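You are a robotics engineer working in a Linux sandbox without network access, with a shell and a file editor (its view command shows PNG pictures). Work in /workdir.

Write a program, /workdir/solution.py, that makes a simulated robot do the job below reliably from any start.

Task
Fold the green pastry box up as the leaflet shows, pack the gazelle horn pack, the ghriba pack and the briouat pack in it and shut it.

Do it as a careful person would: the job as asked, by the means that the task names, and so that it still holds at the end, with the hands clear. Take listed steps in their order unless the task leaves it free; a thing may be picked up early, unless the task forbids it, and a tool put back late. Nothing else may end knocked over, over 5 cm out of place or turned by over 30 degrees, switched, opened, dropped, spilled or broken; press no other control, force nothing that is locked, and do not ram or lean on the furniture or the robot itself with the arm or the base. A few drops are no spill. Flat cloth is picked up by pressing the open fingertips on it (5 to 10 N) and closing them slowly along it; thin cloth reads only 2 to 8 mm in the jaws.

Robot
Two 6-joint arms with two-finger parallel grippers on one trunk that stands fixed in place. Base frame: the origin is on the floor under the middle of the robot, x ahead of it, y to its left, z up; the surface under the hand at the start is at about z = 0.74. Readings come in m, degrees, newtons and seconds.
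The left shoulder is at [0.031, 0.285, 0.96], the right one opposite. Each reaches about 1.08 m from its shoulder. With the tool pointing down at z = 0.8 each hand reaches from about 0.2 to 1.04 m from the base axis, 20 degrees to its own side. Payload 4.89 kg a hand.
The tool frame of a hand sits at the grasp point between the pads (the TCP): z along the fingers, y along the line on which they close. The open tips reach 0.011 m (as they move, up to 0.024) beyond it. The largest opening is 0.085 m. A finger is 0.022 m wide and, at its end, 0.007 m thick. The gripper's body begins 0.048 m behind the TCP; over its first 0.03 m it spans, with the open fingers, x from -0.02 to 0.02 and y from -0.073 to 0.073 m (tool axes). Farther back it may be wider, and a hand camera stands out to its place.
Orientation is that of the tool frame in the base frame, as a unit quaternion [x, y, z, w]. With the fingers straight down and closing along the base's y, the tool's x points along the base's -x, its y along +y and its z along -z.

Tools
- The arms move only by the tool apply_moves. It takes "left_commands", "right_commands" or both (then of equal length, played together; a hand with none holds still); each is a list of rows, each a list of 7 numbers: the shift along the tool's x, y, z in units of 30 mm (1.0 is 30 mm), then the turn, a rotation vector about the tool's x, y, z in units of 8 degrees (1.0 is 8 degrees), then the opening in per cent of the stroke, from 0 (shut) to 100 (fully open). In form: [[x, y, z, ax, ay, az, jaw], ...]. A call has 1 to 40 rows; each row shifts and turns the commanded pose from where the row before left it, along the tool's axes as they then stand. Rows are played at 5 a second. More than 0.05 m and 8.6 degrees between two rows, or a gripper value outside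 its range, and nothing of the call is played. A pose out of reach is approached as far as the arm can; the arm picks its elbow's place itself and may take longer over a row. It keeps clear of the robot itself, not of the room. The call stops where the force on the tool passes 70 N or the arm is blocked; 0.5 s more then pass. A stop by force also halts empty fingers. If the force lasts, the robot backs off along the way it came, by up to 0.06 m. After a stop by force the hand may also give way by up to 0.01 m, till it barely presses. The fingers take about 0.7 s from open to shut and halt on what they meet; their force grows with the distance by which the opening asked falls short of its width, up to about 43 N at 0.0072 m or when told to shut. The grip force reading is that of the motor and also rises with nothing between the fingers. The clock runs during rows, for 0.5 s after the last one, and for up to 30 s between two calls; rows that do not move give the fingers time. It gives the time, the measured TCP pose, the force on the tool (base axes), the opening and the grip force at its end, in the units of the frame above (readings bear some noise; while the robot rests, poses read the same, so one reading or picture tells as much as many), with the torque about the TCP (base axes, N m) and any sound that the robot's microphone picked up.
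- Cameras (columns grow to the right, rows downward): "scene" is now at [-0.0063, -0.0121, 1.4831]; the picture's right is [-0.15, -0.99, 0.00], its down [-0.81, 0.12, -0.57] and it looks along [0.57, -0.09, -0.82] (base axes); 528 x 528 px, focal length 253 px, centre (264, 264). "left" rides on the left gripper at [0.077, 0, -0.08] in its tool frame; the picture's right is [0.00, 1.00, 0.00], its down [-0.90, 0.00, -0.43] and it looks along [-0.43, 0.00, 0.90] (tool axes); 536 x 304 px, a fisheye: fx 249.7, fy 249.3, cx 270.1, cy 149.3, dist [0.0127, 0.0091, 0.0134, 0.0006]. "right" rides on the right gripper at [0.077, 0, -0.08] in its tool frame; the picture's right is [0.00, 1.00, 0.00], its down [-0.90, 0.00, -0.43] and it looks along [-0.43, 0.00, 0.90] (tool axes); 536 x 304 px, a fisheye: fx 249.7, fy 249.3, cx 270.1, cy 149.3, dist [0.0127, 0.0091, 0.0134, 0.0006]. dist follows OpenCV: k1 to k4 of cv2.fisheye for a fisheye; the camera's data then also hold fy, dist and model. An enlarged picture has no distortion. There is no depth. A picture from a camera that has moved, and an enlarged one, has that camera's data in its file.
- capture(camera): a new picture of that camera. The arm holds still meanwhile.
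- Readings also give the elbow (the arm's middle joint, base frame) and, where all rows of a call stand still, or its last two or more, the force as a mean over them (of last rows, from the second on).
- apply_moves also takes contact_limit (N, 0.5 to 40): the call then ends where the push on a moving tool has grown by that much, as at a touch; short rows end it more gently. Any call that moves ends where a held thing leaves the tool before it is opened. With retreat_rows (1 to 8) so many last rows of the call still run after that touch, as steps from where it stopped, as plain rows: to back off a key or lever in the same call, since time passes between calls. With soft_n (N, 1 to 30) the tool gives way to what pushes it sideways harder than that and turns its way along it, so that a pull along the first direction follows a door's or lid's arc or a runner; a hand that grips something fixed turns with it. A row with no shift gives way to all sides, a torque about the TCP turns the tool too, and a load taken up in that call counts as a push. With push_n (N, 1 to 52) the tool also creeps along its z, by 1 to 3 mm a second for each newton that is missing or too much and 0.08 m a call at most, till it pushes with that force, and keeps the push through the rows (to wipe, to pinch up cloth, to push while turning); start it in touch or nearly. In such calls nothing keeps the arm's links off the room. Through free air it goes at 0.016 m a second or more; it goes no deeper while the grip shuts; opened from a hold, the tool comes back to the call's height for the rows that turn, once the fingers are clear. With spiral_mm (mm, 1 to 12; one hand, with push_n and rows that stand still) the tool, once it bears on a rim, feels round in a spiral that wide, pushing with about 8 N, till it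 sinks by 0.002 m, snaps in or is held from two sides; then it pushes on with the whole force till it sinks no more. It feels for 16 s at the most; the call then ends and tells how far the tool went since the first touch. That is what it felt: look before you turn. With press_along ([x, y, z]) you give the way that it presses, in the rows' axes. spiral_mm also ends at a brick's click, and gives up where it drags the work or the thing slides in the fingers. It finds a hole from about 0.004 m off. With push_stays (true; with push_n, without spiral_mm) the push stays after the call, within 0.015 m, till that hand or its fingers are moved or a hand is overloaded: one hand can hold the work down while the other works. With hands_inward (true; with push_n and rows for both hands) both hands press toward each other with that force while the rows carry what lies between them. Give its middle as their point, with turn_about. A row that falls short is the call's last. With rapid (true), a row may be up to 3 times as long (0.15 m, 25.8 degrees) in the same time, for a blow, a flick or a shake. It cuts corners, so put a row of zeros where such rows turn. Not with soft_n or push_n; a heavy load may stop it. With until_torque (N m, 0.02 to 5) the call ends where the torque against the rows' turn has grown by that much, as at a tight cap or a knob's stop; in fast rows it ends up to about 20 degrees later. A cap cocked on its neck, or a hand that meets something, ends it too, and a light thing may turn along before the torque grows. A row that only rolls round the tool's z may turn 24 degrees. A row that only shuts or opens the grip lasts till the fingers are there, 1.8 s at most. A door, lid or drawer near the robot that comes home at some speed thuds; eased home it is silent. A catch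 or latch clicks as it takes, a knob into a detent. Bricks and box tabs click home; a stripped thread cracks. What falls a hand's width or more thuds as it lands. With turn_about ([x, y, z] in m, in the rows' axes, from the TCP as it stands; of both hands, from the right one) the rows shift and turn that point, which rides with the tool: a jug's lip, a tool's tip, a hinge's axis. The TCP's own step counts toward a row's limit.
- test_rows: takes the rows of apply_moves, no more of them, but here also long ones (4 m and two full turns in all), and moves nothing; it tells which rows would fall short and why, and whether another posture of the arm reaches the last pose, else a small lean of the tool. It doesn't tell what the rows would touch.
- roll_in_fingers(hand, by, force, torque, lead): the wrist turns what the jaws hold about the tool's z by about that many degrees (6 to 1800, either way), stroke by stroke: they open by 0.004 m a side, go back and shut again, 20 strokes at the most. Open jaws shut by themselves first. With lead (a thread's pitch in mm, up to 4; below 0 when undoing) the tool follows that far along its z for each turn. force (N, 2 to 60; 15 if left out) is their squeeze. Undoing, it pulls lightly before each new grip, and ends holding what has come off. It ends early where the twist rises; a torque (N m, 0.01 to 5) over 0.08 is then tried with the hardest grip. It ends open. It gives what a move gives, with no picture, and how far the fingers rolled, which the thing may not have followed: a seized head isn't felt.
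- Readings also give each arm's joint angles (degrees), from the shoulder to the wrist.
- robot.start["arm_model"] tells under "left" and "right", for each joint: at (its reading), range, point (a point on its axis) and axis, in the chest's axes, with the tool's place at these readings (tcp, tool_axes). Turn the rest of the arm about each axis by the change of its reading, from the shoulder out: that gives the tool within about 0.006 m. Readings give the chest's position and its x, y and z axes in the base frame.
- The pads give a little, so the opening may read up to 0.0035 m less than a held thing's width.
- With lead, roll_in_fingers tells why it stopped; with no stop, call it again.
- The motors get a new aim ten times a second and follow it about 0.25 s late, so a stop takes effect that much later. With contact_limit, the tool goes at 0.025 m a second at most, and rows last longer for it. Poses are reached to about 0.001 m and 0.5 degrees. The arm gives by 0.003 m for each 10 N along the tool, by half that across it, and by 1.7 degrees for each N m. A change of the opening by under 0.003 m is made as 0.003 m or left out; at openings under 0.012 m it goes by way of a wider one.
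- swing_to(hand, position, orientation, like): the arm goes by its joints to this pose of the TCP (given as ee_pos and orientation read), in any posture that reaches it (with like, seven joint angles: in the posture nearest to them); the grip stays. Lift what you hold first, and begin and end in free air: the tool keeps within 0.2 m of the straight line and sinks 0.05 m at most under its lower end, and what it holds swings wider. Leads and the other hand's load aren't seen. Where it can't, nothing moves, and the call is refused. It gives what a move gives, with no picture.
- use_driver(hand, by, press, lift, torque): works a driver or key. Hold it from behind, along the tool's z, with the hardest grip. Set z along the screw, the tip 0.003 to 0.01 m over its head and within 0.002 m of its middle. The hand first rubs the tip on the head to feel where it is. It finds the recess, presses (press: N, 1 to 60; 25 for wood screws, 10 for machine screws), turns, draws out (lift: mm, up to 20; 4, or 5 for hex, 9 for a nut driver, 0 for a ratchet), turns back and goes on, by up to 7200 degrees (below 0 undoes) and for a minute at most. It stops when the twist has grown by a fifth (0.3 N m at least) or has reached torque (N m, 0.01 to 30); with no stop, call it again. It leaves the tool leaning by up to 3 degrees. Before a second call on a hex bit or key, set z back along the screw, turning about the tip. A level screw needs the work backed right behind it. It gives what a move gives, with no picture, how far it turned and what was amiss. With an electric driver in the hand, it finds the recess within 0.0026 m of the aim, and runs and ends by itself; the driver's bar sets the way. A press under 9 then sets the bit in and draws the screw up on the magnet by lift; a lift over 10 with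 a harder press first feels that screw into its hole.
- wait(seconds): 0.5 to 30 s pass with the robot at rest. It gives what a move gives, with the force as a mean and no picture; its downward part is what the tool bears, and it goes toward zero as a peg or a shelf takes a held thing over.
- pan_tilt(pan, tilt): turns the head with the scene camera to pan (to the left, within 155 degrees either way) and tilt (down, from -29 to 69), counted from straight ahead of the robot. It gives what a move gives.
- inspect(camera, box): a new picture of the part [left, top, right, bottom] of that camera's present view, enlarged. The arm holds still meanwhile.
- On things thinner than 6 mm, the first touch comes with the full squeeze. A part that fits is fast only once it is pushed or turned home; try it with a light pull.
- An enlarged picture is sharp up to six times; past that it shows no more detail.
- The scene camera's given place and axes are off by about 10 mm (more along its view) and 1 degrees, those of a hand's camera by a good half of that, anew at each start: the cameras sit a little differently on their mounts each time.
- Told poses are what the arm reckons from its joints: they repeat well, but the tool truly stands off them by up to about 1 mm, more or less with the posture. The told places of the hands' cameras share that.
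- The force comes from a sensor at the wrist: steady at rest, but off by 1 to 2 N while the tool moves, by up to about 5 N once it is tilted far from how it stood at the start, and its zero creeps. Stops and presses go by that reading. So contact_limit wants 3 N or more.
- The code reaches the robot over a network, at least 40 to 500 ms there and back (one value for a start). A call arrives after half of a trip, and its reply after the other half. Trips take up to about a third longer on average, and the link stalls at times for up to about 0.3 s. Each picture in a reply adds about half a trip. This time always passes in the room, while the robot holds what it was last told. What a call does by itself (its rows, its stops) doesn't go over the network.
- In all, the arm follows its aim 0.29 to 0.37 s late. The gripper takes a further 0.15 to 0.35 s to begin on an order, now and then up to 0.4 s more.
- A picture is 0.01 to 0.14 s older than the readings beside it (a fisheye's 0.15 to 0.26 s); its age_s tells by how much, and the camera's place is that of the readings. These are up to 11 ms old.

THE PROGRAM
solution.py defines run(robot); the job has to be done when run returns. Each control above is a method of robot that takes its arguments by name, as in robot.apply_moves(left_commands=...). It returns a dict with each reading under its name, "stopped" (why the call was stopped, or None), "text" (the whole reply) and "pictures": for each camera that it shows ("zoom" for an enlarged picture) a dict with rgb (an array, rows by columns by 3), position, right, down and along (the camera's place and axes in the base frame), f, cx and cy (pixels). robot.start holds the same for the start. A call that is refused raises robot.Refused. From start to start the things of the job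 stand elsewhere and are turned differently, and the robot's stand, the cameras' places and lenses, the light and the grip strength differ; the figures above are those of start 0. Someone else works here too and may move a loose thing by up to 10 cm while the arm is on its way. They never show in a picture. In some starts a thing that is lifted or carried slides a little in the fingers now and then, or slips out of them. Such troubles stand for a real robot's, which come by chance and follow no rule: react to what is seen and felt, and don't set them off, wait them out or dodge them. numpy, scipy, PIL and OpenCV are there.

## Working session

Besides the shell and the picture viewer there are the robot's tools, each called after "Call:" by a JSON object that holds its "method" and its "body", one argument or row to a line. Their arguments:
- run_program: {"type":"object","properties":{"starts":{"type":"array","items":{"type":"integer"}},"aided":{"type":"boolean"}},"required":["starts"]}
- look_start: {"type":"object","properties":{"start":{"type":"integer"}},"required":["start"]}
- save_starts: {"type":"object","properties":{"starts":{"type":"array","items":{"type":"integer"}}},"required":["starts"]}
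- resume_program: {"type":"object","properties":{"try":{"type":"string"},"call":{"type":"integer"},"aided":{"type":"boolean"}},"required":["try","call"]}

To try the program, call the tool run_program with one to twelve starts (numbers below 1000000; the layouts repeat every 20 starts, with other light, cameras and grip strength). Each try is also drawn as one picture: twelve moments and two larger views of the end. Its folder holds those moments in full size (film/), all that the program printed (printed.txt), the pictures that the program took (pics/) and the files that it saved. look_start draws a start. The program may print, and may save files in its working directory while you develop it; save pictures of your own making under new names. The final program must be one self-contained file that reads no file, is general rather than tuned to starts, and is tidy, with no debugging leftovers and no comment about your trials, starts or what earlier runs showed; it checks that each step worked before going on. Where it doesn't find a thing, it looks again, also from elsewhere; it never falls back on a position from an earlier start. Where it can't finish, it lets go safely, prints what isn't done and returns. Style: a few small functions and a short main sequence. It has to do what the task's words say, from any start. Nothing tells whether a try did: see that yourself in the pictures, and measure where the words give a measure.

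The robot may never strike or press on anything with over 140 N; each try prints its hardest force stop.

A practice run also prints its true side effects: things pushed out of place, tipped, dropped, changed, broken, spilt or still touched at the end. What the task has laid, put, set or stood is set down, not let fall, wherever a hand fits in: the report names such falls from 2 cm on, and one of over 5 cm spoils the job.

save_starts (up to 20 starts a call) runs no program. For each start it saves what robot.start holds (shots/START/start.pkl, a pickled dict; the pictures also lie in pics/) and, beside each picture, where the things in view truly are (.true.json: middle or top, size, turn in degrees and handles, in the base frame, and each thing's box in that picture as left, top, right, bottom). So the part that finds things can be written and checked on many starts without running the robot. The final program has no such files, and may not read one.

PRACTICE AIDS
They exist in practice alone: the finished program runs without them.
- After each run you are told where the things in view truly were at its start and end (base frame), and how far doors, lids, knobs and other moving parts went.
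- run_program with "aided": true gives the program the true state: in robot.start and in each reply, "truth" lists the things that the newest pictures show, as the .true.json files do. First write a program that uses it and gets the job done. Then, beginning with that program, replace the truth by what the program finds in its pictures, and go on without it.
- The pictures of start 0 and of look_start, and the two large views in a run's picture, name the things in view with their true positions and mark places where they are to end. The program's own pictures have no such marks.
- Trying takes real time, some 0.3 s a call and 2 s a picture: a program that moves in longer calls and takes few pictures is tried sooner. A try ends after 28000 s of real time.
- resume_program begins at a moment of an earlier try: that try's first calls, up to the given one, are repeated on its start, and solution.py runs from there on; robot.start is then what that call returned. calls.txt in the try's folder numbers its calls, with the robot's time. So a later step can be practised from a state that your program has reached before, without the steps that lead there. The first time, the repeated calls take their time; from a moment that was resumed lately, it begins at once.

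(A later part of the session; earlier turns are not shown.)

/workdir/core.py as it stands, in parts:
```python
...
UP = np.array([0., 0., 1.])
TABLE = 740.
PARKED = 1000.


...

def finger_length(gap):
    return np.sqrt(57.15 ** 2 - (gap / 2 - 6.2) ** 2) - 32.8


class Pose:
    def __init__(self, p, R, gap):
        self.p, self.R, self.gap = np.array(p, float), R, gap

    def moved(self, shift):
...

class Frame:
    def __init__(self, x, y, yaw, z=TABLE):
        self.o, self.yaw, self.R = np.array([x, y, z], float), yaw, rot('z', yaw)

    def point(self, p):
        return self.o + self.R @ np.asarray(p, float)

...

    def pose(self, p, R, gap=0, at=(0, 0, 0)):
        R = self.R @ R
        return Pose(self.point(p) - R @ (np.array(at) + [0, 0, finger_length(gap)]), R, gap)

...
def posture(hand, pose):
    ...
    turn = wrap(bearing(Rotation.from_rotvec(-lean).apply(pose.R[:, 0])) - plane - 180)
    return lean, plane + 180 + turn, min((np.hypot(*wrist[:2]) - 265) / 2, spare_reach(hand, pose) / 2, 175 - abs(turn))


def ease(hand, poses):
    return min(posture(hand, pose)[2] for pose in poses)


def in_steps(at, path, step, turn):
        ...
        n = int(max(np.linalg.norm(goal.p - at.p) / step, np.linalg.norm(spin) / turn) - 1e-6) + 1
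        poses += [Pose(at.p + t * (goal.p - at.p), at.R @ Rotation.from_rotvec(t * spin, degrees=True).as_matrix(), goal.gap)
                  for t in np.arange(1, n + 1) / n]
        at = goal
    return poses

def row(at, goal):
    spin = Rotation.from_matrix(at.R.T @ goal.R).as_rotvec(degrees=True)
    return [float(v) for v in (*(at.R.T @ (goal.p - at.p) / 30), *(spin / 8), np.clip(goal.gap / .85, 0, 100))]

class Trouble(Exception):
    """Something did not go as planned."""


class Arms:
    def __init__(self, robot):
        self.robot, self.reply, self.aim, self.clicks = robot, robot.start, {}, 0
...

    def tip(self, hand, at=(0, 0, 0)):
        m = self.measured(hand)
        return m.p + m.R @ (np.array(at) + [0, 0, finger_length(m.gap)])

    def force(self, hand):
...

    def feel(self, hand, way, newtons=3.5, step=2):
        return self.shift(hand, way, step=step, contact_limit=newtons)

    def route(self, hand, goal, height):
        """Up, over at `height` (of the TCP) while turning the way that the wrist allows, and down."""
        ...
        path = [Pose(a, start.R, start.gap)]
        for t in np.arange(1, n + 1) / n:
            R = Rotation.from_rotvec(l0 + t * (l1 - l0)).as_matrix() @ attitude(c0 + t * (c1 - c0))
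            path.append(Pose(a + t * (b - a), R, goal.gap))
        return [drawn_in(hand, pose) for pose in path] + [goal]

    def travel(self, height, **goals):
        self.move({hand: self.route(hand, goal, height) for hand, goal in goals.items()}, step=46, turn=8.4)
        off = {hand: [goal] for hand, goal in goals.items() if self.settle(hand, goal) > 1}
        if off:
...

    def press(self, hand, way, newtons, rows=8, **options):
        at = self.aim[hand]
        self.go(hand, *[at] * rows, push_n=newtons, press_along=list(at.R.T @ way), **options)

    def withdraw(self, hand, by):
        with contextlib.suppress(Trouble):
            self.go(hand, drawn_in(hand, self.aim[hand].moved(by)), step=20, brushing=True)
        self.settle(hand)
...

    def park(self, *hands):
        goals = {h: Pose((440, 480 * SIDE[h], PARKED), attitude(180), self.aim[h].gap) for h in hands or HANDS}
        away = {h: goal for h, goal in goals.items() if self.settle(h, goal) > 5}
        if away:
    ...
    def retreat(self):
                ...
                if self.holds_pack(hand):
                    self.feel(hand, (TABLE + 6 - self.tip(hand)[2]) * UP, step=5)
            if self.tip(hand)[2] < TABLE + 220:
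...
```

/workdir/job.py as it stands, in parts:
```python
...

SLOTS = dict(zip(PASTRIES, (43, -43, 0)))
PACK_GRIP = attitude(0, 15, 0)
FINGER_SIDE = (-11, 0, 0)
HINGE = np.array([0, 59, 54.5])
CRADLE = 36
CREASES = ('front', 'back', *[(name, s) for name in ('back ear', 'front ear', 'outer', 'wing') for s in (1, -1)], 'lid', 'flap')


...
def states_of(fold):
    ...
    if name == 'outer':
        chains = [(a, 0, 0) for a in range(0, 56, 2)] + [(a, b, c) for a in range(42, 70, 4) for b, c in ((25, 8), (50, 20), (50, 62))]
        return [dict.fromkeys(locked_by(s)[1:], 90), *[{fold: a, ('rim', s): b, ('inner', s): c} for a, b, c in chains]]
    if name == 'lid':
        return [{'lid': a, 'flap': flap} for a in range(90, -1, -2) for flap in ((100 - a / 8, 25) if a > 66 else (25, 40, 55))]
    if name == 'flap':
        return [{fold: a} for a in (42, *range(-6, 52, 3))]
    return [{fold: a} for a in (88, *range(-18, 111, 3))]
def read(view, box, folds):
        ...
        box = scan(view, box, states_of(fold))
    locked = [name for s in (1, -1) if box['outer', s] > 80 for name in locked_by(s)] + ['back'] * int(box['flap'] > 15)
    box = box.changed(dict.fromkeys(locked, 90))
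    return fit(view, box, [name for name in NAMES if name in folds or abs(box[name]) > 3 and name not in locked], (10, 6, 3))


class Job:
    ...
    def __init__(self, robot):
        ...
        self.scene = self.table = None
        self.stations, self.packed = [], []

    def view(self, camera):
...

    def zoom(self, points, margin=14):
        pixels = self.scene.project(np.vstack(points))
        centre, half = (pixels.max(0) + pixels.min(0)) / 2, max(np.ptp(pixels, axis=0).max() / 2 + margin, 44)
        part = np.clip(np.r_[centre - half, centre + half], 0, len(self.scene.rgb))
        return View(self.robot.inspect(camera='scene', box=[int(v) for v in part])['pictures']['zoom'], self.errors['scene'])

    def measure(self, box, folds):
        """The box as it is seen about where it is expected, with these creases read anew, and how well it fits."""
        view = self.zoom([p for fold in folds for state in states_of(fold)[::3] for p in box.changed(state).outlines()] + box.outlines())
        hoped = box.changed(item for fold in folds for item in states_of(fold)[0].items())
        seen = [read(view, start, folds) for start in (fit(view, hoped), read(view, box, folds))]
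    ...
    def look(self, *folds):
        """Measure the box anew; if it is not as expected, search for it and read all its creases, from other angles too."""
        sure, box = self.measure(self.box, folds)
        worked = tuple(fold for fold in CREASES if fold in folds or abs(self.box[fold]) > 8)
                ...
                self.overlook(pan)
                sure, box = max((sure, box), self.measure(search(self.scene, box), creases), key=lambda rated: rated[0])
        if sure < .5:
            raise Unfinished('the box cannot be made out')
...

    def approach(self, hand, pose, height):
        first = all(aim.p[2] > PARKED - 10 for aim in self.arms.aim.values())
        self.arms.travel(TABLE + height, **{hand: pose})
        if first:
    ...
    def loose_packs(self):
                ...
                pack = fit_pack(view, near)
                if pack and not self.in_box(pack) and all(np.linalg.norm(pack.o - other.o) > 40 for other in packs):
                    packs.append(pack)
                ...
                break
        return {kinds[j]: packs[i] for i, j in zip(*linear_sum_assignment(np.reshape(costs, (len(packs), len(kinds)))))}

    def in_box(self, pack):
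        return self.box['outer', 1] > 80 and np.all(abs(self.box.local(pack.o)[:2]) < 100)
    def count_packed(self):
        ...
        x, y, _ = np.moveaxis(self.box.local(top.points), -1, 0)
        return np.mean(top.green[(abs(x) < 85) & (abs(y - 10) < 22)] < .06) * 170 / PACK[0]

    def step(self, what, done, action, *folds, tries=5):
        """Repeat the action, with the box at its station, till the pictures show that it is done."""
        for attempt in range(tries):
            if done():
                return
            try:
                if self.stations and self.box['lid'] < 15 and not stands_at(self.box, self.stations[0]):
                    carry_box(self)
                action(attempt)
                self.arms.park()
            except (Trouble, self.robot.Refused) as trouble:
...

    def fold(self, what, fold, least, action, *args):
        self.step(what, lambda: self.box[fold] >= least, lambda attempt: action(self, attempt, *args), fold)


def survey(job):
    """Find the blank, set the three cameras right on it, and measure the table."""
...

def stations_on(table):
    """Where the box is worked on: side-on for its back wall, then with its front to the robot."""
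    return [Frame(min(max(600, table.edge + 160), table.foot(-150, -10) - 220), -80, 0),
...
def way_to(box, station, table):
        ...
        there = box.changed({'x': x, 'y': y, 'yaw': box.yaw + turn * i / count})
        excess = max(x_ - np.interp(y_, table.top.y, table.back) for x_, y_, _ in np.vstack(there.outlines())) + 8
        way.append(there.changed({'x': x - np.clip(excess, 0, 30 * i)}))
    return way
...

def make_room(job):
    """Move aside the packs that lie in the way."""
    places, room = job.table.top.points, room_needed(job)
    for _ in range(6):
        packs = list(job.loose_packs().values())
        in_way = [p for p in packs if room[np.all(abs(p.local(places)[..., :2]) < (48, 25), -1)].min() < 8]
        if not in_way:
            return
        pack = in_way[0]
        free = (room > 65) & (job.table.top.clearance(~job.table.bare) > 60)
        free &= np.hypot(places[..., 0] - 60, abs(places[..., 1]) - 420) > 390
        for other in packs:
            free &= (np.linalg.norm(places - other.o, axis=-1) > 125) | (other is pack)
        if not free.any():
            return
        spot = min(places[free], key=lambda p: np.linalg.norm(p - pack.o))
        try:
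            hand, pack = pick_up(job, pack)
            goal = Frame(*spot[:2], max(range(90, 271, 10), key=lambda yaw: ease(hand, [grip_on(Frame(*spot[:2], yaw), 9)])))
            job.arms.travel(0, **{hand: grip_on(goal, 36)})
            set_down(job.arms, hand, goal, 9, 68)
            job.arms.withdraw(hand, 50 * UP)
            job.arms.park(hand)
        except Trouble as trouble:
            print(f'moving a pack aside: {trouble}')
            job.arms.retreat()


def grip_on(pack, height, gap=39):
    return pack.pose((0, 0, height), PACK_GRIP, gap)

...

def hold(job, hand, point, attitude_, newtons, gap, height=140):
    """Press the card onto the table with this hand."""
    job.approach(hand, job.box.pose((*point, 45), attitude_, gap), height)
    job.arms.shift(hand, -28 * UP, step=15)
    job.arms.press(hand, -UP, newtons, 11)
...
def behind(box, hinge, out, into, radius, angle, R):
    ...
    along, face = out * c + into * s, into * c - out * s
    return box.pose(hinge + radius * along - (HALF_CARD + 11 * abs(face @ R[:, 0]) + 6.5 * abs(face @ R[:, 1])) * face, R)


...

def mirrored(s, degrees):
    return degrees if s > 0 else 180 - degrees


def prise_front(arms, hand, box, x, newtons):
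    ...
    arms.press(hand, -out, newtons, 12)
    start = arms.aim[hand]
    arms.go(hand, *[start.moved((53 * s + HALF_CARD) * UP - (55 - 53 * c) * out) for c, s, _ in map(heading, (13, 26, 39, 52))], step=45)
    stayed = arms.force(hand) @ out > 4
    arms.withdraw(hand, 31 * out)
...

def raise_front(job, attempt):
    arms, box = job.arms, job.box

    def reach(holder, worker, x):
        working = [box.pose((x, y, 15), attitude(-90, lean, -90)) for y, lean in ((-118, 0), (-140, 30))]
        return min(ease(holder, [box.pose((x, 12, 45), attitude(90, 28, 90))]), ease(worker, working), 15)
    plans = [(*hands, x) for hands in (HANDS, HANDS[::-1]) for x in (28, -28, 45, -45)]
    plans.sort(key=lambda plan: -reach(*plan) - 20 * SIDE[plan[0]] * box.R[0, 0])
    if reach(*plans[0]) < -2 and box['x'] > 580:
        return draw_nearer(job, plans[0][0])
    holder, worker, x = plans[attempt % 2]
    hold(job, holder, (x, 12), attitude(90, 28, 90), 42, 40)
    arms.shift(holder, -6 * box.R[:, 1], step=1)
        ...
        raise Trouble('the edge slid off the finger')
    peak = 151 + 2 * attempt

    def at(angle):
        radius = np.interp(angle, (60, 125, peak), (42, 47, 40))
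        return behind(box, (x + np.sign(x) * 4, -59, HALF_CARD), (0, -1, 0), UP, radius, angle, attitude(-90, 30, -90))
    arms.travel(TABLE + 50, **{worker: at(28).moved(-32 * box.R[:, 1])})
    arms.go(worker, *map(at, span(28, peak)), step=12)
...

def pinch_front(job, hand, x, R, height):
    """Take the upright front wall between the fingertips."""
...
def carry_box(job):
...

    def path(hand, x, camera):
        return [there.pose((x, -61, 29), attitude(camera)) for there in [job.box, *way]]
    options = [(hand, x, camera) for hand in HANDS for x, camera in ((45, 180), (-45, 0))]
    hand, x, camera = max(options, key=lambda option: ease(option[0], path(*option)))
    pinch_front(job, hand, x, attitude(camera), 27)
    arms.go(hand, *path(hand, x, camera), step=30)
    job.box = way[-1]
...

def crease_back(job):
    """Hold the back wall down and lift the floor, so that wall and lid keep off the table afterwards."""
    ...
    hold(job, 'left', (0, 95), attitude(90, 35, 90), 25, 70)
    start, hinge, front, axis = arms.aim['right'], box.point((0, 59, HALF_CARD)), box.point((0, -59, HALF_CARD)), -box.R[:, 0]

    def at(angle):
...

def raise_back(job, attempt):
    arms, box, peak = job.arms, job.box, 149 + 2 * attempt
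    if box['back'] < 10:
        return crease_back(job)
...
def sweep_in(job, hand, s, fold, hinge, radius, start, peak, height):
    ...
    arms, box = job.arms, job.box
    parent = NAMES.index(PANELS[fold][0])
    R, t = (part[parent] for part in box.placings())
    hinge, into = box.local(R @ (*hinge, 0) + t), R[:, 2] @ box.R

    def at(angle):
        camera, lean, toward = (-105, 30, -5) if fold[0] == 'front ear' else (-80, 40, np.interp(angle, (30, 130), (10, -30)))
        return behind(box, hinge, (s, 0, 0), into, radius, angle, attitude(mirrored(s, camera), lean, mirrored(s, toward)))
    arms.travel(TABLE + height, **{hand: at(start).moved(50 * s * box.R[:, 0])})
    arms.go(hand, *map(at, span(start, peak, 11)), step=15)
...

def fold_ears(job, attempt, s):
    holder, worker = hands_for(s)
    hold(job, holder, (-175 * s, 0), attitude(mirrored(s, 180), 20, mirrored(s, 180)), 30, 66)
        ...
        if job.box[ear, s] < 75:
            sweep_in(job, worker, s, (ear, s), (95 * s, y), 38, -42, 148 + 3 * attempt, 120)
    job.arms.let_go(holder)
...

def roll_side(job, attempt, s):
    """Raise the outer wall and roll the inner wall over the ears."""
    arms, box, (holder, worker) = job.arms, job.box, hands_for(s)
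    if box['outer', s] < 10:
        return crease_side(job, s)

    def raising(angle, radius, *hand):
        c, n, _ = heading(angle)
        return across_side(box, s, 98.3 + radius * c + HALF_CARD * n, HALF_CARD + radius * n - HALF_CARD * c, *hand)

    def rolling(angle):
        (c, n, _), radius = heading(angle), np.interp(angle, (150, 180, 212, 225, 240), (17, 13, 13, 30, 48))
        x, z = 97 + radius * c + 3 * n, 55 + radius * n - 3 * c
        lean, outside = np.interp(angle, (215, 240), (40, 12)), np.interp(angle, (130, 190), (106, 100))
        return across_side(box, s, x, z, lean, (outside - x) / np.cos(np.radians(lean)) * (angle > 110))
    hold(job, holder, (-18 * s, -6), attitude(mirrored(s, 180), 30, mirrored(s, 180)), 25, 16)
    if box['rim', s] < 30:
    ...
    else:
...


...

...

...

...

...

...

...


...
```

```bash
cd /workdir && mkdir -p bak064 && cp core.py sight.py job.py harness.py bak064/ && cat > tidy1.py <<'E'
def edit(path, pairs):
    s=open(path).read()
    for a,b in pairs:
        assert s.count(a)==1,(path,s.count(a),a)
        s=s.replace(a,b)
    open(path,'w').write(s)

edit('core.py',[
("""TABLE = 740.
PARKED = 1000.
""","""TABLE = 740.    # height of the table top
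PARKED = 1000.  # height at which the hands wait
"""),
("""def finger_length(gap):
""","""def finger_length(gap):
    \"\"\"How far the fingertips reach beyond the TCP at this opening.\"\"\"
"""),
("""class Pose:
""","""class Pose:
    \"\"\"A hand's place (of its TCP), its axes and its opening.\"\"\"

"""),
("""class Frame:
    def __init__(self, x, y, yaw, z=TABLE):
        self.o, self.yaw, self.R = np.array([x, y, z], float), yaw, rot('z', yaw)
""","""class Frame:
    \"\"\"A place on the table, turned about the upright.\"\"\"

    def __init__(self, x, y, yaw):
        self.o, self.yaw, self.R = np.array([x, y, TABLE], float), yaw, rot('z', yaw)
"""),
("""    def pose(self, p, R, gap=0, at=(0, 0, 0)):
""","""    def pose(self, p, R, gap=0, at=(0, 0, 0)):
        \"\"\"The hand's pose that puts the point `at`, counted from between its fingertips, at `p` of this frame.\"\"\"
"""),
("""    return lean, plane + 180 + turn, min((np.hypot(*wrist[:2]) - 265) / 2, spare_reach(hand, pose) / 2, 175 - abs(turn))
""","""    margin = min((np.hypot(*wrist[:2]) - 265) / 2, spare_reach(hand, pose) / 2, 175 - abs(turn))
    return lean, plane + 180 + turn, margin
"""),
("""def ease(hand, poses):
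""","""def ease(hand, poses):
    \"\"\"The least margin that the arm keeps from its limits in these poses.\"\"\"
"""),
("""        poses += [Pose(at.p + t * (goal.p - at.p), at.R @ Rotation.from_rotvec(t * spin, degrees=True).as_matrix(), goal.gap)
                  for t in np.arange(1, n + 1) / n]
""","""        for t in np.arange(1, n + 1) / n:
            R = at.R @ Rotation.from_rotvec(t * spin, degrees=True).as_matrix()
            poses.append(Pose(at.p + t * (goal.p - at.p), R, goal.gap))
"""),
("""def row(at, goal):
""","""def row(at, goal):
    \"\"\"The row of apply_moves that leads from one pose to the next.\"\"\"
"""),
("""    \"\"\"Something did not go as planned.\"\"\"


class Arms:
""","""    \"\"\"A move did not go as planned; its step can be tried again.\"\"\"


class Arms:
    \"\"\"Moves both arms along paths of poses, and keeps each one's last commanded pose as its aim.\"\"\"

"""),
("""    def tip(self, hand, at=(0, 0, 0)):
        m = self.measured(hand)
        return m.p + m.R @ (np.array(at) + [0, 0, finger_length(m.gap)])
""","""    def tip(self, hand):
        now = self.measured(hand)
        return now.p + finger_length(now.gap) * now.R[:, 2]
"""),
("""    def feel(self, hand, way, newtons=3.5, step=2):
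        return self.shift(hand, way, step=step, contact_limit=newtons)

""",""),
("""self.feel(hand, (TABLE + 6 - self.tip(hand)[2]) * UP, step=5)""","""self.shift(hand, (TABLE + 6 - self.tip(hand)[2]) * UP, step=5, contact_limit=3.5)"""),
("""    def travel(self, height, **goals):
""","""    def travel(self, height, **goals):
        \"\"\"Bring each hand named to its goal through free air.\"\"\"
"""),
("""    def press(self, hand, way, newtons, rows=8, **options):
        at = self.aim[hand]
        self.go(hand, *[at] * rows, push_n=newtons, press_along=list(at.R.T @ way), **options)
""","""    def press(self, hand, way, newtons, rows):
        at = self.aim[hand]
        self.go(hand, *[at] * rows, push_n=newtons, press_along=list(at.R.T @ way))
"""),
("""    def withdraw(self, hand, by):
""","""    def withdraw(self, hand, by):
        \"\"\"Back away from the work as far as the arm can.\"\"\"
"""),
("""    def park(self, *hands):
""","""    def park(self, *hands):
        \"\"\"Take these hands, or both, out of the head camera's sight of the box.\"\"\"
"""),
])

edit('sight.py',[
("""PACK = (45, 91, 19)
TRAY = 5
PASTRIES = {'gazelle horn pack': (1.4, .19), 'ghriba pack': (.95, .1), 'briouat pack': (1., .33)}
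WORKSPACE = (660, 0), (840, 1200)
""","""PACK_WIDTH, PACK_LENGTH = 45, 91
TRAY = 5  # height of a pack's gold tray
PASTRIES = {'gazelle horn pack': (1.4, .19), 'ghriba pack': (.95, .1), 'briouat pack': (1., .33)}  # lightness, tan
WORKSPACE = (660, 0), (840, 1200)  # middle and size
"""),
("""        'front': ('floor', (0, -59), (0, -1), both_halves([(95, -59), (95, -112), (11, -112), (8, -104), (.1, -101)])),
""","""        'front': ('floor', (0, -59), (0, -1), both_halves([(95, -59), (95, -112), (11, -112), (8, -104), (.1, -101)])),
"""),
("""        'flap': ('lid', (0, 226.6), (0, 1), both_halves([(83, 226.6), (83, 254), (80.5, 263.5), (73.5, 270.5), (64, 273)]))}
""","""        'flap': ('lid', (0, 226.6), (0, 1),
                 both_halves([(83, 226.6), (83, 254), (80.5, 263.5), (73.5, 270.5), (64, 273)]))}
"""),
("""                ('wing', 'lid', 87, [(87, 114), (97, 116), (106, 122), (120, 141), (131, 163), (131, 204.3), (87, 219.5)]),
""","""                ('wing', 'lid', 87, wing),
"""),
("""(122, 108.5), (95, 110)]
""","""(122, 108.5), (95, 110)]
    wing = [(87, 114), (97, 116), (106, 122), (120, 141), (131, 163), (131, 204.3), (87, 219.5)]
"""),
("""GOLD_FRAME = both_halves([(78.9, 118.3), (78.9, 220.3)])
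""","""GOLD_FRAME = both_halves([(78.9, 118.3), (78.9, 220.3)])  # printed on the lid
"""),
("""    def changed(self, values):
        return Box""","""    def changed(self, values):
        return Box"""),
("""    def place(self, points, panel):
""","""    def place(self, points, panel):
        \"\"\"Points of the flat blank, each on its panel, in the base frame.\"\"\"
"""),
("""    def project(self, points):
""","""    def project(self, points):
        \"\"\"The pixels at which these points appear.\"\"\"
"""),
("""    def measure(self, pixels, tangent, reach):
""","""    def measure(self, pixels, tangent, reach):
        \"\"\"Search across each edge point for the edge in the picture.\"\"\"
"""),
("""        green, tan = (np.mean([self.view.sample(image, across + t * tangent[:, None]) for t in np.linspace(-3, 3, 5)], 0)
                      for image in (self.view.green, self.view.tan))
""","""        strips = [across + t * tangent[:, None] for t in np.linspace(-3, 3, 5)]
        green, tan = (np.mean([self.view.sample(image, strip) for strip in strips], 0)
                      for image in (self.view.green, self.view.tan))
"""),
("""    def misses(self, box):
""","""    def misses(self, box):
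        \"\"\"By how many mm the edges of this box miss those that were found.\"\"\"
"""),
("""def carried_by(fold, name):
""","""def carried_by(fold, name):
    \"\"\"Whether the panel `name` moves when the crease `fold` does.\"\"\"
"""),
("""        values = least_squares(misses, values, loss='soft_l1' if tolerance > 1 else 'cauchy', f_scale=tolerance, x_scale='jac', max_nfev=60).x
""","""        loss = 'soft_l1' if tolerance > 1 else 'cauchy'
        values = least_squares(misses, values, loss=loss, f_scale=tolerance, x_scale='jac', max_nfev=60).x
"""),
("""    def paint(self, polygons):
""","""    def paint(self, polygons):
        \"\"\"A mask of the cells that these polygons cover.\"\"\"
"""),
("""    def clearance(self, blocked):
""","""    def clearance(self, blocked):
        \"\"\"Each cell's distance from the nearest blocked one.\"\"\"
"""),
("abs(x * c + y * s) - PACK[1] / 2, abs(y * c - x * s) - PACK[0] / 2","abs(x * c + y * s) - PACK_LENGTH / 2, abs(y * c - x * s) - PACK_WIDTH / 2"),
("""def fit_pack(view, near, height=0, within=30):
    \"\"\"The exact frame of a pack that lies about `near`, its foot at `height`; None if there is none.\"\"\"
    for step, reach, turns in ((3, within, np.arange(-90, 90, 6)), (1, 6, np.arange(-6, 7))):
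        top = Top(view, near.o, [2 * reach + 170] * 2, step, height + TRAY)
""","""def fit_pack(view, near):
    \"\"\"The exact frame of a pack that lies about `near`; None if there is none.\"\"\"
    for step, reach, turns in ((3, 30, np.arange(-90, 90, 6)), (1, 6, np.arange(-6, 7))):
        top = Top(view, near.o, [2 * reach + 170] * 2, step, TRAY)
"""),
])
E
python3 tidy1.py && python3 -c "import sight" && echo ok
```

```text
ok
```

```bash
cd /workdir && cat > tidy2.py <<'E'
exec(open('tidy1.py').read().split("edit('core.py'")[0])
edit('job.py',[
("""SLOTS = dict(zip(PASTRIES, (43, -43, 0)))
PACK_GRIP = attitude(0, 15, 0)
FINGER_SIDE = (-11, 0, 0)
HINGE = np.array([0, 59, 54.5])
CRADLE = 36
CREASES = ('front', 'back', *[(name, s) for name in ('back ear', 'front ear', 'outer', 'wing') for s in (1, -1)], 'lid', 'flap')
""","""# ---- What is known of the job, and how a step is checked ----

SIDES = {1: 'right', -1: 'left'}
CREASES = ('front', 'back', *[(name, s) for name in ('back ear', 'front ear', 'outer', 'wing') for s in SIDES],
           'lid', 'flap')
"""),
("""        chains = [(a, 0, 0) for a in range(0, 56, 2)] + [(a, b, c) for a in range(42, 70, 4) for b, c in ((25, 8), (50, 20), (50, 62))]
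        return [dict.fromkeys(locked_by(s)[1:], 90), *[{fold: a, ('rim', s): b, ('inner', s): c} for a, b, c in chains]]
""","""        straight = [(a, 0, 0) for a in range(0, 56, 2)]
        sprung = [(a, b, c) for a in range(42, 70, 4) for b, c in ((25, 8), (50, 20), (50, 62))]
        loose = [{fold: a, ('rim', s): b, ('inner', s): c} for a, b, c in straight + sprung]
        return [dict.fromkeys(locked_by(s)[1:], 90), *loose]
"""),
("""        return [{'lid': a, 'flap': flap} for a in range(90, -1, -2) for flap in ((100 - a / 8, 25) if a > 66 else (25, 40, 55))]
""","""        return [{'lid': a, 'flap': flap} for a in range(90, -1, -2)
                for flap in ((100 - a / 8, 25) if a > 66 else (25, 40, 55))]
"""),
("""    locked = [name for s in (1, -1) if box['outer', s] > 80 for name in locked_by(s)] + ['back'] * int(box['flap'] > 15)
    box = box.changed(dict.fromkeys(locked, 90))
    return fit(view, box, [name for name in NAMES if name in folds or abs(box[name]) > 3 and name not in locked], (10, 6, 3))
""","""    locked = [name for s in SIDES if box['outer', s] > 80 for name in locked_by(s)] + ['back'] * int(box['flap'] > 15)
    box = box.changed(dict.fromkeys(locked, 90))
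    free = [name for name in NAMES if name in folds or abs(box[name]) > 3 and name not in locked]
    return fit(view, box, free, (10, 6, 3))
"""),
("""        self.stations, self.packed = [], []
""","""        self.stations, self.packed, self.attempt = [], [], 0
"""),
("""    def zoom(self, points, margin=14):
        pixels = self.scene.project(np.vstack(points))
        centre, half = (pixels.max(0) + pixels.min(0)) / 2, max(np.ptp(pixels, axis=0).max() / 2 + margin, 44)
        part = np.clip(np.r_[centre - half, centre + half], 0, len(self.scene.rgb))
        return View(self.robot.inspect(camera='scene', box=[int(v) for v in part])['pictures']['zoom'], self.errors['scene'])
""","""    def zoom(self, points):
        \"\"\"An enlarged view of these points from the head.\"\"\"
        pixels = self.scene.project(np.vstack(points))
        centre, half = (pixels.max(0) + pixels.min(0)) / 2, max(np.ptp(pixels, axis=0).max() / 2 + 14, 44)
        part = [int(v) for v in np.clip(np.r_[centre - half, centre + half], 0, len(self.scene.rgb))]
        return View(self.robot.inspect(camera='scene', box=part)['pictures']['zoom'], self.errors['scene'])
"""),
("""        \"\"\"The box as it is seen about where it is expected, with these creases read anew, and how well it fits.\"\"\"
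        view = self.zoom([p for fold in folds for state in states_of(fold)[::3] for p in box.changed(state).outlines()] + box.outlines())
""","""        \"\"\"How well the box is seen about where it is expected, and that box, with these creases read anew.\"\"\"
        shapes = [box.changed(state) for fold in folds for state in states_of(fold)[::3]] + [box]
        view = self.zoom([outline for shape in shapes for outline in shape.outlines()])
"""),
("""        \"\"\"Measure the box anew; if it is not as expected, search for it and read all its creases, from other angles too.\"\"\"
""","""        \"\"\"Measure the box anew; if it is not as expected, search for it, from other angles too.\"\"\"
"""),
("""                sure, box = max((sure, box), self.measure(search(self.scene, box), creases), key=lambda rated: rated[0])
""","""                found = self.measure(search(self.scene, box), creases)
                sure, box = max((sure, box), found, key=lambda rated: rated[0])
"""),
("""    def approach(self, hand, pose, height):
""","""    def approach(self, hand, pose, height):
        \"\"\"Bring a hand to the box; the first one to come checks that the box is still there.\"\"\"
"""),
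("""                if pack and not self.in_box(pack) and all(""","""                if pack and not self.is_packed(pack) and all("""),
("""        return {kinds[j]: packs[i] for i, j in zip(*linear_sum_assignment(np.reshape(costs, (len(packs), len(kinds)))))}

    def in_box(self, pack):""","""        pairs = zip(*linear_sum_assignment(np.reshape(costs, (len(packs), len(kinds)))))
        return {kinds[j]: packs[i] for i, j in pairs}

    def is_packed(self, pack):"""),
("* 170 / PACK[0]","* 170 / PACK_WIDTH"),
("""    def step(self, what, done, action, *folds, tries=5):
""","""    def step(self, what, done, action, *args, folds=(), tries=5):
"""),
("""            if done():
                return
            try:
""","""            if done():
                return
            self.attempt = attempt
            try:
"""),
("""                action(attempt)
""","""                action(self, *args)
"""),
("""    def fold(self, what, fold, least, action, *args):
        self.step(what, lambda: self.box[fold] >= least, lambda attempt: action(self, attempt, *args), fold)


def survey""","""    def fold(self, what, folds, least, action, *args, tries=5):
        \"\"\"A step that is done when these creases rest at `least` degrees or more.\"\"\"
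        self.step(what, lambda: min(self.box[fold] for fold in folds) >= least, action, *args, folds=folds, tries=tries)


def survey"""),
("""def stations_on(table):
""","""# ---- Moving the packs and the box ----

PACK_GRIP = attitude(0, 15, 0)


def stations_on(table):
"""),
("""        excess = max(x_ - np.interp(y_, table.top.y, table.back) for x_, y_, _ in np.vstack(there.outlines())) + 8
""","""        corners = np.vstack(there.outlines())
        excess = np.max(corners[:, 0] - np.interp(corners[:, 1], table.top.y, table.back)) + 8
"""),
("""def make_room(job):
    \"\"\"Move aside the packs that lie in the way.\"\"\"
    places, room = job.table.top.points, room_needed(job)
    for _ in range(6):
        packs = list(job.loose_packs().values())
        in_way = [p for p in packs if room[np.all(abs(p.local(places)[..., :2]) < (48, 25), -1)].min() < 8]
        if not in_way:
            return
        pack = in_way[0]
        free = (room > 65) & (job.table.top.clearance(~job.table.bare) > 60)
        free &= np.hypot(places[..., 0] - 60, abs(places[..., 1]) - 420) > 390
        for other in packs:
            free &= (np.linalg.norm(places - other.o, axis=-1) > 125) | (other is pack)
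        if not free.any():
            return
        spot = min(places[free], key=lambda p: np.linalg.norm(p - pack.o))
        try:
            hand, pack = pick_up(job, pack)
            goal = Frame(*spot[:2], max(range(90, 271, 10), key=lambda yaw: ease(hand, [grip_on(Frame(*spot[:2], yaw), 9)])))
            job.arms.travel(0, **{hand: grip_on(goal, 36)})
            set_down(job.arms, hand, goal, 9, 68)
            job.arms.withdraw(hand, 50 * UP)
            job.arms.park(hand)
        except Trouble as trouble:
            print(f'moving a pack aside: {trouble}')
            job.arms.retreat()


def grip_on(pack, height, gap=39):
""","""def grip_on(pack, height, gap=39):
"""),
("""def hold(job, hand, point, attitude_, newtons, gap, height=140):
    \"\"\"Press the card onto the table with this hand.\"\"\"
    job.approach(hand, job.box.pose((*point, 45), attitude_, gap), height)
""","""def free_spot(table, room, pack, packs):
    \"\"\"The nearest bare place for this pack that is out of the way, clear of the others and easy to reach.\"\"\"
    places = table.top.points
    free = (room > 65) & (table.top.clearance(~table.bare) > 60)
    free &= np.hypot(places[..., 0] - 60, abs(places[..., 1]) - 420) > 390
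    for other in packs:
        free &= (np.linalg.norm(places - other.o, axis=-1) > 125) | (other is pack)
    return min(places[free], key=lambda p: np.linalg.norm(p - pack.o), default=None)


def put_aside(job, pack, spot):
    hand, _ = pick_up(job, pack)
    goal = max((Frame(*spot[:2], yaw) for yaw in range(90, 271, 10)), key=lambda f: ease(hand, [grip_on(f, 9)]))
    job.arms.travel(0, **{hand: grip_on(goal, 36)})
    set_down(job.arms, hand, goal, 9, 68)
    job.arms.withdraw(hand, 50 * UP)
    job.arms.park(hand)


def make_room(job):
    \"\"\"Move aside the packs that lie in the way.\"\"\"
    places, room = job.table.top.points, room_needed(job)
    for _ in range(6):
        packs = list(job.loose_packs().values())
        in_way = [p for p in packs if room[np.all(abs(p.local(places)[..., :2]) < (48, 25), -1)].min() < 8]
        spot = free_spot(job.table, room, in_way[0], packs) if in_way else None
        if spot is None:
            return
        try:
            put_aside(job, in_way[0], spot)
        except Trouble as trouble:
            print(f'moving a pack aside: {trouble}')
            job.arms.retreat()


@@CARRY@@# ---- Folding ----
# Card springs back, so each crease is bent well past square and held there for a while.

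FINGER_SIDE = (-11, 0, 0)


def hold(job, hand, point, R, newtons, gap, height=140):
    \"\"\"Press the card onto the table with this hand.\"\"\"
    job.approach(hand, job.box.pose((*point, 45), R, gap), height)
"""),
("""    return box.pose(hinge + radius * along - (HALF_CARD + 11 * abs(face @ R[:, 0]) + 6.5 * abs(face @ R[:, 1])) * face, R)
""","""    clear = HALF_CARD + 11 * abs(face @ R[:, 0]) + 6.5 * abs(face @ R[:, 1])
    return box.pose(hinge + radius * along - clear * face, R)
"""),
("""def mirrored(s, degrees):
""","""def mirrored(s, degrees):
    \"\"\"A bearing that is given for the box's right side, on its side `s`.\"\"\"
"""),
("""    start = arms.aim[hand]
    arms.go(hand, *[start.moved((53 * s + HALF_CARD) * UP - (55 - 53 * c) * out) for c, s, _ in map(heading, (13, 26, 39, 52))], step=45)
""","""    arc = [(53 * s + HALF_CARD) * UP - (55 - 53 * c) * out for c, s, _ in map(heading, (13, 26, 39, 52))]
    arms.go(hand, *map(arms.aim[hand].moved, arc), step=45)
"""),
("""def raise_front(job, attempt):
    arms, box = job.arms, job.box

    def reach(holder, worker, x):
        working = [box.pose((x, y, 15), attitude(-90, lean, -90)) for y, lean in ((-118, 0), (-140, 30))]
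        return min(ease(holder, [box.pose((x, 12, 45), attitude(90, 28, 90))]), ease(worker, working), 15)
    plans = [(*hands, x) for hands in (HANDS, HANDS[::-1]) for x in (28, -28, 45, -45)]
    plans.sort(key=lambda plan: -reach(*plan) - 20 * SIDE[plan[0]] * box.R[0, 0])
    if reach(*plans[0]) < -2 and box['x'] > 580:
        return draw_nearer(job, plans[0][0])
    holder, worker, x = plans[attempt % 2]
""","""def front_margin(box, holder, worker, x):
    \"\"\"The margin that the arms keep from their limits when they raise the front wall at `x`.\"\"\"
    working = [box.pose((x, y, 15), attitude(-90, lean, -90)) for y, lean in ((-118, 0), (-140, 30))]
    return min(ease(holder, [box.pose((x, 12, 45), attitude(90, 28, 90))]), ease(worker, working), 15)


def raise_front(job):
    \"\"\"Hold the floor down, prise the front wall off the table and sweep it up.\"\"\"
    arms, box, peak = job.arms, job.box, 151 + 2 * job.attempt
    plans = [(*hands, x) for hands in (HANDS, HANDS[::-1]) for x in (28, -28, 45, -45)]
    plans.sort(key=lambda plan: -front_margin(box, *plan) - 20 * SIDE[plan[0]] * box.R[0, 0])
    if front_margin(box, *plans[0]) < -2 and box['x'] > 580:
        return draw_nearer(job, plans[0][0])
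    holder, worker, x = plans[job.attempt % 2]
"""),
("""    peak = 151 + 2 * attempt
""",""),
("""        return behind(box, (x + np.sign(x) * 4, -59, HALF_CARD), (0, -1, 0), UP, radius, angle, attitude(-90, 30, -90))
""","""        return behind(box, (x + np.sign(x) * 4, -59, HALF_CARD), (0, -1, 0), UP, radius, angle, attitude(-90, 30, -90))
"""),
("""    def path(hand, x, camera):
        return [there.pose((x, -61, 29), attitude(camera)) for there in [job.box, *way]]
""","""    def path(x, camera):
        return [there.pose((x, -61, 29), attitude(camera)) for there in [job.box, *way]]
"""),
("ease(option[0], path(*option))","ease(option[0], path(*option[1:]))"),
("*path(hand, x, camera), step=30","*path(x, camera), step=30"),
("""    start, hinge, front, axis = arms.aim['right'], box.point((0, 59, HALF_CARD)), box.point((0, -59, HALF_CARD)), -box.R[:, 0]
""","""    start, axis = arms.aim['right'], -box.R[:, 0]
    hinge, front = box.point((0, 59, HALF_CARD)), box.point((0, -59, HALF_CARD))
"""),
("""def raise_back(job, attempt):
    arms, box, peak = job.arms, job.box, 149 + 2 * attempt
""","""def raise_back(job):
    \"\"\"Get under the lid, and sweep it up with the back wall, nearer to their crease in each stroke.\"\"\"
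    arms, box, peak = job.arms, job.box, 149 + 2 * job.attempt
"""),
("""        camera, lean, toward = (-105, 30, -5) if fold[0] == 'front ear' else (-80, 40, np.interp(angle, (30, 130), (10, -30)))
        return behind(box, hinge, (s, 0, 0), into, radius, angle, attitude(mirrored(s, camera), lean, mirrored(s, toward)))
""","""        if fold[0] == 'front ear':
            R = attitude(mirrored(s, -105), 30, mirrored(s, -5))
        else:
            R = attitude(mirrored(s, -80), 40, mirrored(s, np.interp(angle, (30, 130), (10, -30))))
        return behind(box, hinge, (s, 0, 0), into, radius, angle, R)
"""),
("""    parent = NAMES.index(PANELS[fold][0])
    R, t = (part[parent] for part in box.placings())
    hinge, into = box.local(R @ (*hinge, 0) + t), R[:, 2] @ box.R
""","""    axes, origin = (part[NAMES.index(PANELS[fold][0])] for part in box.placings())
    hinge, into = box.local(axes @ (*hinge, 0) + origin), axes[:, 2] @ box.R
"""),
("def fold_ears(job, attempt, s):\n","def fold_ears(job, s):\n"),
("148 + 3 * attempt","148 + 3 * job.attempt"),
("""def roll_side(job, attempt, s):
    \"\"\"Raise the outer wall and roll the inner wall over the ears.\"\"\"
    arms, box, (holder, worker) = job.arms, job.box, hands_for(s)
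    if box['outer', s] < 10:
        return crease_side(job, s)

    def raising(angle, radius, *hand):
        c, n, _ = heading(angle)
        return across_side(box, s, 98.3 + radius * c + HALF_CARD * n, HALF_CARD + radius * n - HALF_CARD * c, *hand)

    def rolling(angle):
        (c, n, _), radius = heading(angle), np.interp(angle, (150, 180, 212, 225, 240), (17, 13, 13, 30, 48))
        x, z = 97 + radius * c + 3 * n, 55 + radius * n - 3 * c
        lean, outside = np.interp(angle, (215, 240), (40, 12)), np.interp(angle, (130, 190), (106, 100))
        return across_side(box, s, x, z, lean, (outside - x) / np.cos(np.radians(lean)) * (angle > 110))
    hold(job, holder, (-18 * s, -6), attitude(mirrored(s, 180), 30, mirrored(s, 180)), 25, 16)
    if box['rim', s] < 30:
        path = [raising(a, np.interp(a, (35, 80), (95, 70)), np.interp(a, (40, 90), (45, 40)), 0) for a in span(6, 90, 10)]
        path += map(rolling, span(90, 212))
        arms.travel(TABLE + 110, **{worker: path[0].moved(45 * s * box.R[:, 0])})
    else:
        path = [across_side(box, s, 146, 24, 20, 85, -1), *[raising(a, 42, 20, 85, -1) for a in span(42, 89)],
                *[across_side(box, s, 102, 42, 20, gap, -1) for gap in (75, 65, 55, 45, 36)], *map(rolling, span(190, 212))]
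        arms.travel(TABLE + 130, **{worker: path[0].moved(60 * UP)})
    arms.go(worker, *path, step=12, brushing=True)
    arms.wait(12)
    arms.go(worker, *map(rolling, span(212, 240, 5)), across_side(box, s, 73, 9, 0, 27), step=12, brushing=True)
    lock_side(arms, worker, box, s)
    arms.let_go(holder)


""","""def raising(box, s, angle, radius, lean, gap, finger=1):
    \"\"\"A fingertip behind the outer wall, which has risen by `angle`.\"\"\"
    c, n, _ = heading(angle)
    x, z = 98.3 + radius * c + HALF_CARD * n, HALF_CARD + radius * n - HALF_CARD * c
    return across_side(box, s, x, z, lean, gap, finger)


def rolling(box, s, angle):
    \"\"\"The inner finger turns the inner wall over the rim to `angle`, while the outer finger backs the outer wall.\"\"\"
    (c, n, _), radius = heading(angle), np.interp(angle, (150, 180, 212, 225, 240), (17, 13, 13, 30, 48))
    x, z = 97 + radius * c + 3 * n, 55 + radius * n - 3 * c
    lean, outside = np.interp(angle, (215, 240), (40, 12)), np.interp(angle, (130, 190), (106, 100))
    return across_side(box, s, x, z, lean, (outside - x) / np.cos(np.radians(lean)) * (angle > 110))


def bend_rim(arms, hand, box, s):
    \"\"\"Raise a side wall that lies straight, and bend it over at its rim.\"\"\"
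    path = [raising(box, s, a, np.interp(a, (35, 80), (95, 70)), np.interp(a, (40, 90), (45, 40)), 0)
            for a in span(6, 90, 10)]
    arms.travel(TABLE + 110, **{hand: path[0].moved(45 * s * box.R[:, 0])})
    arms.go(hand, *path, *[rolling(box, s, a) for a in span(90, 212)], step=12, brushing=True)


def gather_side(arms, hand, box, s):
    \"\"\"Raise a side wall that has sprung out again, from astride it, and bend it over at its rim.\"\"\"
    path = [across_side(box, s, 146, 24, 20, 85, -1), *[raising(box, s, a, 42, 20, 85, -1) for a in span(42, 89)],
            *[across_side(box, s, 102, 42, 20, gap, -1) for gap in (75, 65, 55, 45, 36)]]
    arms.travel(TABLE + 130, **{hand: path[0].moved(60 * UP)})
    arms.go(hand, *path, *[rolling(box, s, a) for a in span(190, 212)], step=12, brushing=True)


"""),
("""def on_lid(box, x, y):
""","""def roll_side(job, s):
    \"\"\"Raise the outer wall, roll the inner wall over the ears and lock it.\"\"\"
    arms, box, (holder, worker) = job.arms, job.box, hands_for(s)
    if box['outer', s] < 10:
        return crease_side(job, s)
    hold(job, holder, (-18 * s, -6), attitude(mirrored(s, 180), 30, mirrored(s, 180)), 25, 16)
    (bend_rim if box['rim', s] < 30 else gather_side)(arms, worker, box, s)
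    arms.wait(12)
    path = [rolling(box, s, a) for a in span(212, 240, 5)]
    arms.go(worker, *path, across_side(box, s, 73, 9, 0, 27), step=12, brushing=True)
    lock_side(arms, worker, box, s)
    arms.let_go(holder)


def on_lid(box, x, y):
"""),
("""def fold_wing(job, attempt, s):
""","""def fold_wing(job, s):
    \"\"\"Hold the upright lid from above, and sweep its wing in.\"\"\"
"""),
("155 + 3 * attempt","155 + 3 * job.attempt"),
("""def fold_flap(job, attempt):
    arms, box, peak = job.arms, job.box, 76
""","""def fold_flap(job):
    \"\"\"Pinch the flap and bend it partly: what spring is left in it later keeps the lid shut.\"\"\"
    arms, box, peak = job.arms, job.box, 76 + 2 * job.attempt
"""),
("""def in_box(box, x, y=4):
""","""# ---- Packing ----

SLOTS = dict(zip(PASTRIES, (43, -43, 0)))  # where each pack goes, along the box


def in_box(box, x, y=4):
"""),
("""def pack_in(job, kind):
""","""def pack_in(job, kind):
    \"\"\"Carry a pack low to the box's side, lift it in over the front wall and set it down.\"\"\"
"""),
("""def leaning(degrees):
""","""# ---- Shutting ----

HINGE = np.array([0, 59, 54.5])
LID_DEPTH = 114.6
CRADLE = 36  # opening that spans the flap's crease


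def leaning(degrees):
"""),
("(114.6 - back) * leaning","(LID_DEPTH - back) * leaning"),
("""def on_flap(fold, tuck, radius):
    return HINGE + 114.6 * leaning(fold)""","""def on_flap(fold, tuck, radius):
    \"\"\"With the flap tucked by `tuck` degrees, the point of its outside that lies `radius` from its crease.\"\"\"
    return HINGE + LID_DEPTH * leaning(fold)"""),
("""def backstop(box, x, y):
""","""def backstop(box, x, y):
    \"\"\"Shut fingers behind the box, which keep it from sliding away.\"\"\"
"""),
("""    arms.go('right', *map(tucking, span(15, 105)), *[tucking(105, gap) for gap in (52, 44, CRADLE)], step=10, brushing=True)
""","""    path = [*map(tucking, span(15, 105)), *[tucking(105, gap) for gap in (52, 44, CRADLE)]]
    arms.go('right', *path, step=10, brushing=True)
"""),
("def shut_lid(job, attempt):","def shut_lid(job):"),
("""    arms.go('right', *[cradling(job.box, fold, 106, gap).with_gap(CRADLE) for fold in span(4, 40, 4)], step=10, brushing=True)
""","""    path = [cradling(job.box, fold, 106, gap) for fold in span(4, 40, 4)]
    arms.go('right', *[pose.with_gap(CRADLE) for pose in path], step=10, brushing=True)
"""),
("""    path += [by_finger(box, on_lid_top(fold, 36), -1, np.interp(fold, (71, 78, 88), (32, 15, -5)), gap) for fold in span(73, 88, 2)]
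""","""    path += [by_finger(box, on_lid_top(fold, 36), -1, np.interp(fold, (71, 78, 88), (32, 15, -5)), gap)
             for fold in span(73, 88, 2)]
"""),
("""SIDES = {1: 'right', -1: 'left'}


def fold_walls(job):
    job.stations = stations_on(job.table)
    make_room(job)
    stations, job.stations = job.stations, []
    job.look()
    job.fold('raising the front wall', 'front', 81, raise_front)
    job.stations = stations
    job.fold('raising the back wall', 'back', 80, raise_back)
    job.stations.pop(0)
""","""# ---- The job, in the leaflet's order ----

def fold_walls(job):
    job.stations = stations_on(job.table)
    make_room(job)
    job.look()
    job.fold('raising the front wall', ['front'], 81, raise_front)
    job.fold('raising the back wall', ['back'], 80, raise_back)
    job.stations.pop(0)
"""),
("""                if self.stations and self.box['lid'] < 15 and not stands_at(self.box, self.stations[0]):
""","""                if 'front' not in folds and self.box['lid'] < 15 and not stands_at(self.box, self.stations[0]):
"""),
("""        ears = ('back ear', s), ('front ear', s)
        job.step(f'folding in the {side} ears', lambda: min(job.box[ear] for ear in ears) >= 75,
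                 lambda attempt: fold_ears(job, attempt, s), *ears)
""","""        job.fold(f'folding in the {side} ears', [('back ear', s), ('front ear', s)], 75, fold_ears, s)
"""),
("('outer', s), 83, roll_side, s)","[('outer', s)], 83, roll_side, s)"),
("('wing', s), 85, fold_wing, s)","[('wing', s)], 85, fold_wing, s)"),
("'flap', 25, fold_flap)","['flap'], 25, fold_flap)"),
("""    for kind in list(SLOTS)[len(job.packed):]:
        job.step(f'packing the {kind}', lambda: job.count_packed() > len(job.packed) + .5, lambda _: pack_in(job, kind))
""","""    for kind in SLOTS:
        job.step(f'packing the {kind}', lambda: job.count_packed() > len(job.packed) + .5, pack_in, kind)
"""),
("""    job.step('shutting the lid', lambda: job.box['lid'] >= 86, lambda attempt: shut_lid(job, attempt), 'lid', tries=3)
""","""    job.fold('shutting the lid', ['lid'], 86, shut_lid, tries=3)
"""),
])
s=open('job.py').read()
a=s.index('def pinch_front'); b=s.index('def crease_back')
part=s[a:b]; s=s[:a]+s[b:]; s=s.replace('@@CARRY@@',part)
open('job.py','w').write(s)
E
python3 tidy2.py && cat > build.py <<'E'
import re
HEAD='''"""Fold the green pastry box up, pack the three pastry packs in it and shut it.

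A model of the blank, with an angle for each crease, is fitted to the pictures. Each step is planned on that model,
checked in a new picture, and tried again if it did not take.

Lengths are in mm and angles in degrees. The box's frame has its origin under the middle of its floor, x to the
box's right, y toward its lid and z up. `s` is 1 for the box's right side and -1 for its left side.
"""
import contextlib
import re

import cv2
import numpy as np
from scipy.ndimage import gaussian_filter1d, minimum_filter1d
from scipy.optimize import least_squares, linear_sum_assignment
from scipy.spatial.transform import Rotation

'''
def body(path): return re.sub(r'^(import|from) .*\n','',open(path).read(),flags=re.M).strip('\n')
s=HEAD+'# ---- Geometry and the arms ----\n\n'+body('core.py')+'\n\n\n# ---- The blank, and seeing it, the table and the packs ----\n\n'+body('sight.py')+'\n\n\n'+body('job.py')+'\n'
open('solution.py','w').write(s)
E
python3 build.py && python3 unused.py solution.py && python3 -c "import solution" && wc -l solution.py && python3 -m pyflakes solution.py 2>&1 | head
```

```text
once: ['__getitem__']
no doc: ['put_aside', 'fold_ears', 'fold_walls', 'run', '__init__', '__init__', '__init__', '__init__']
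long: []
big: []
1390 solution.py
python3.13: No module named pyflakes
```

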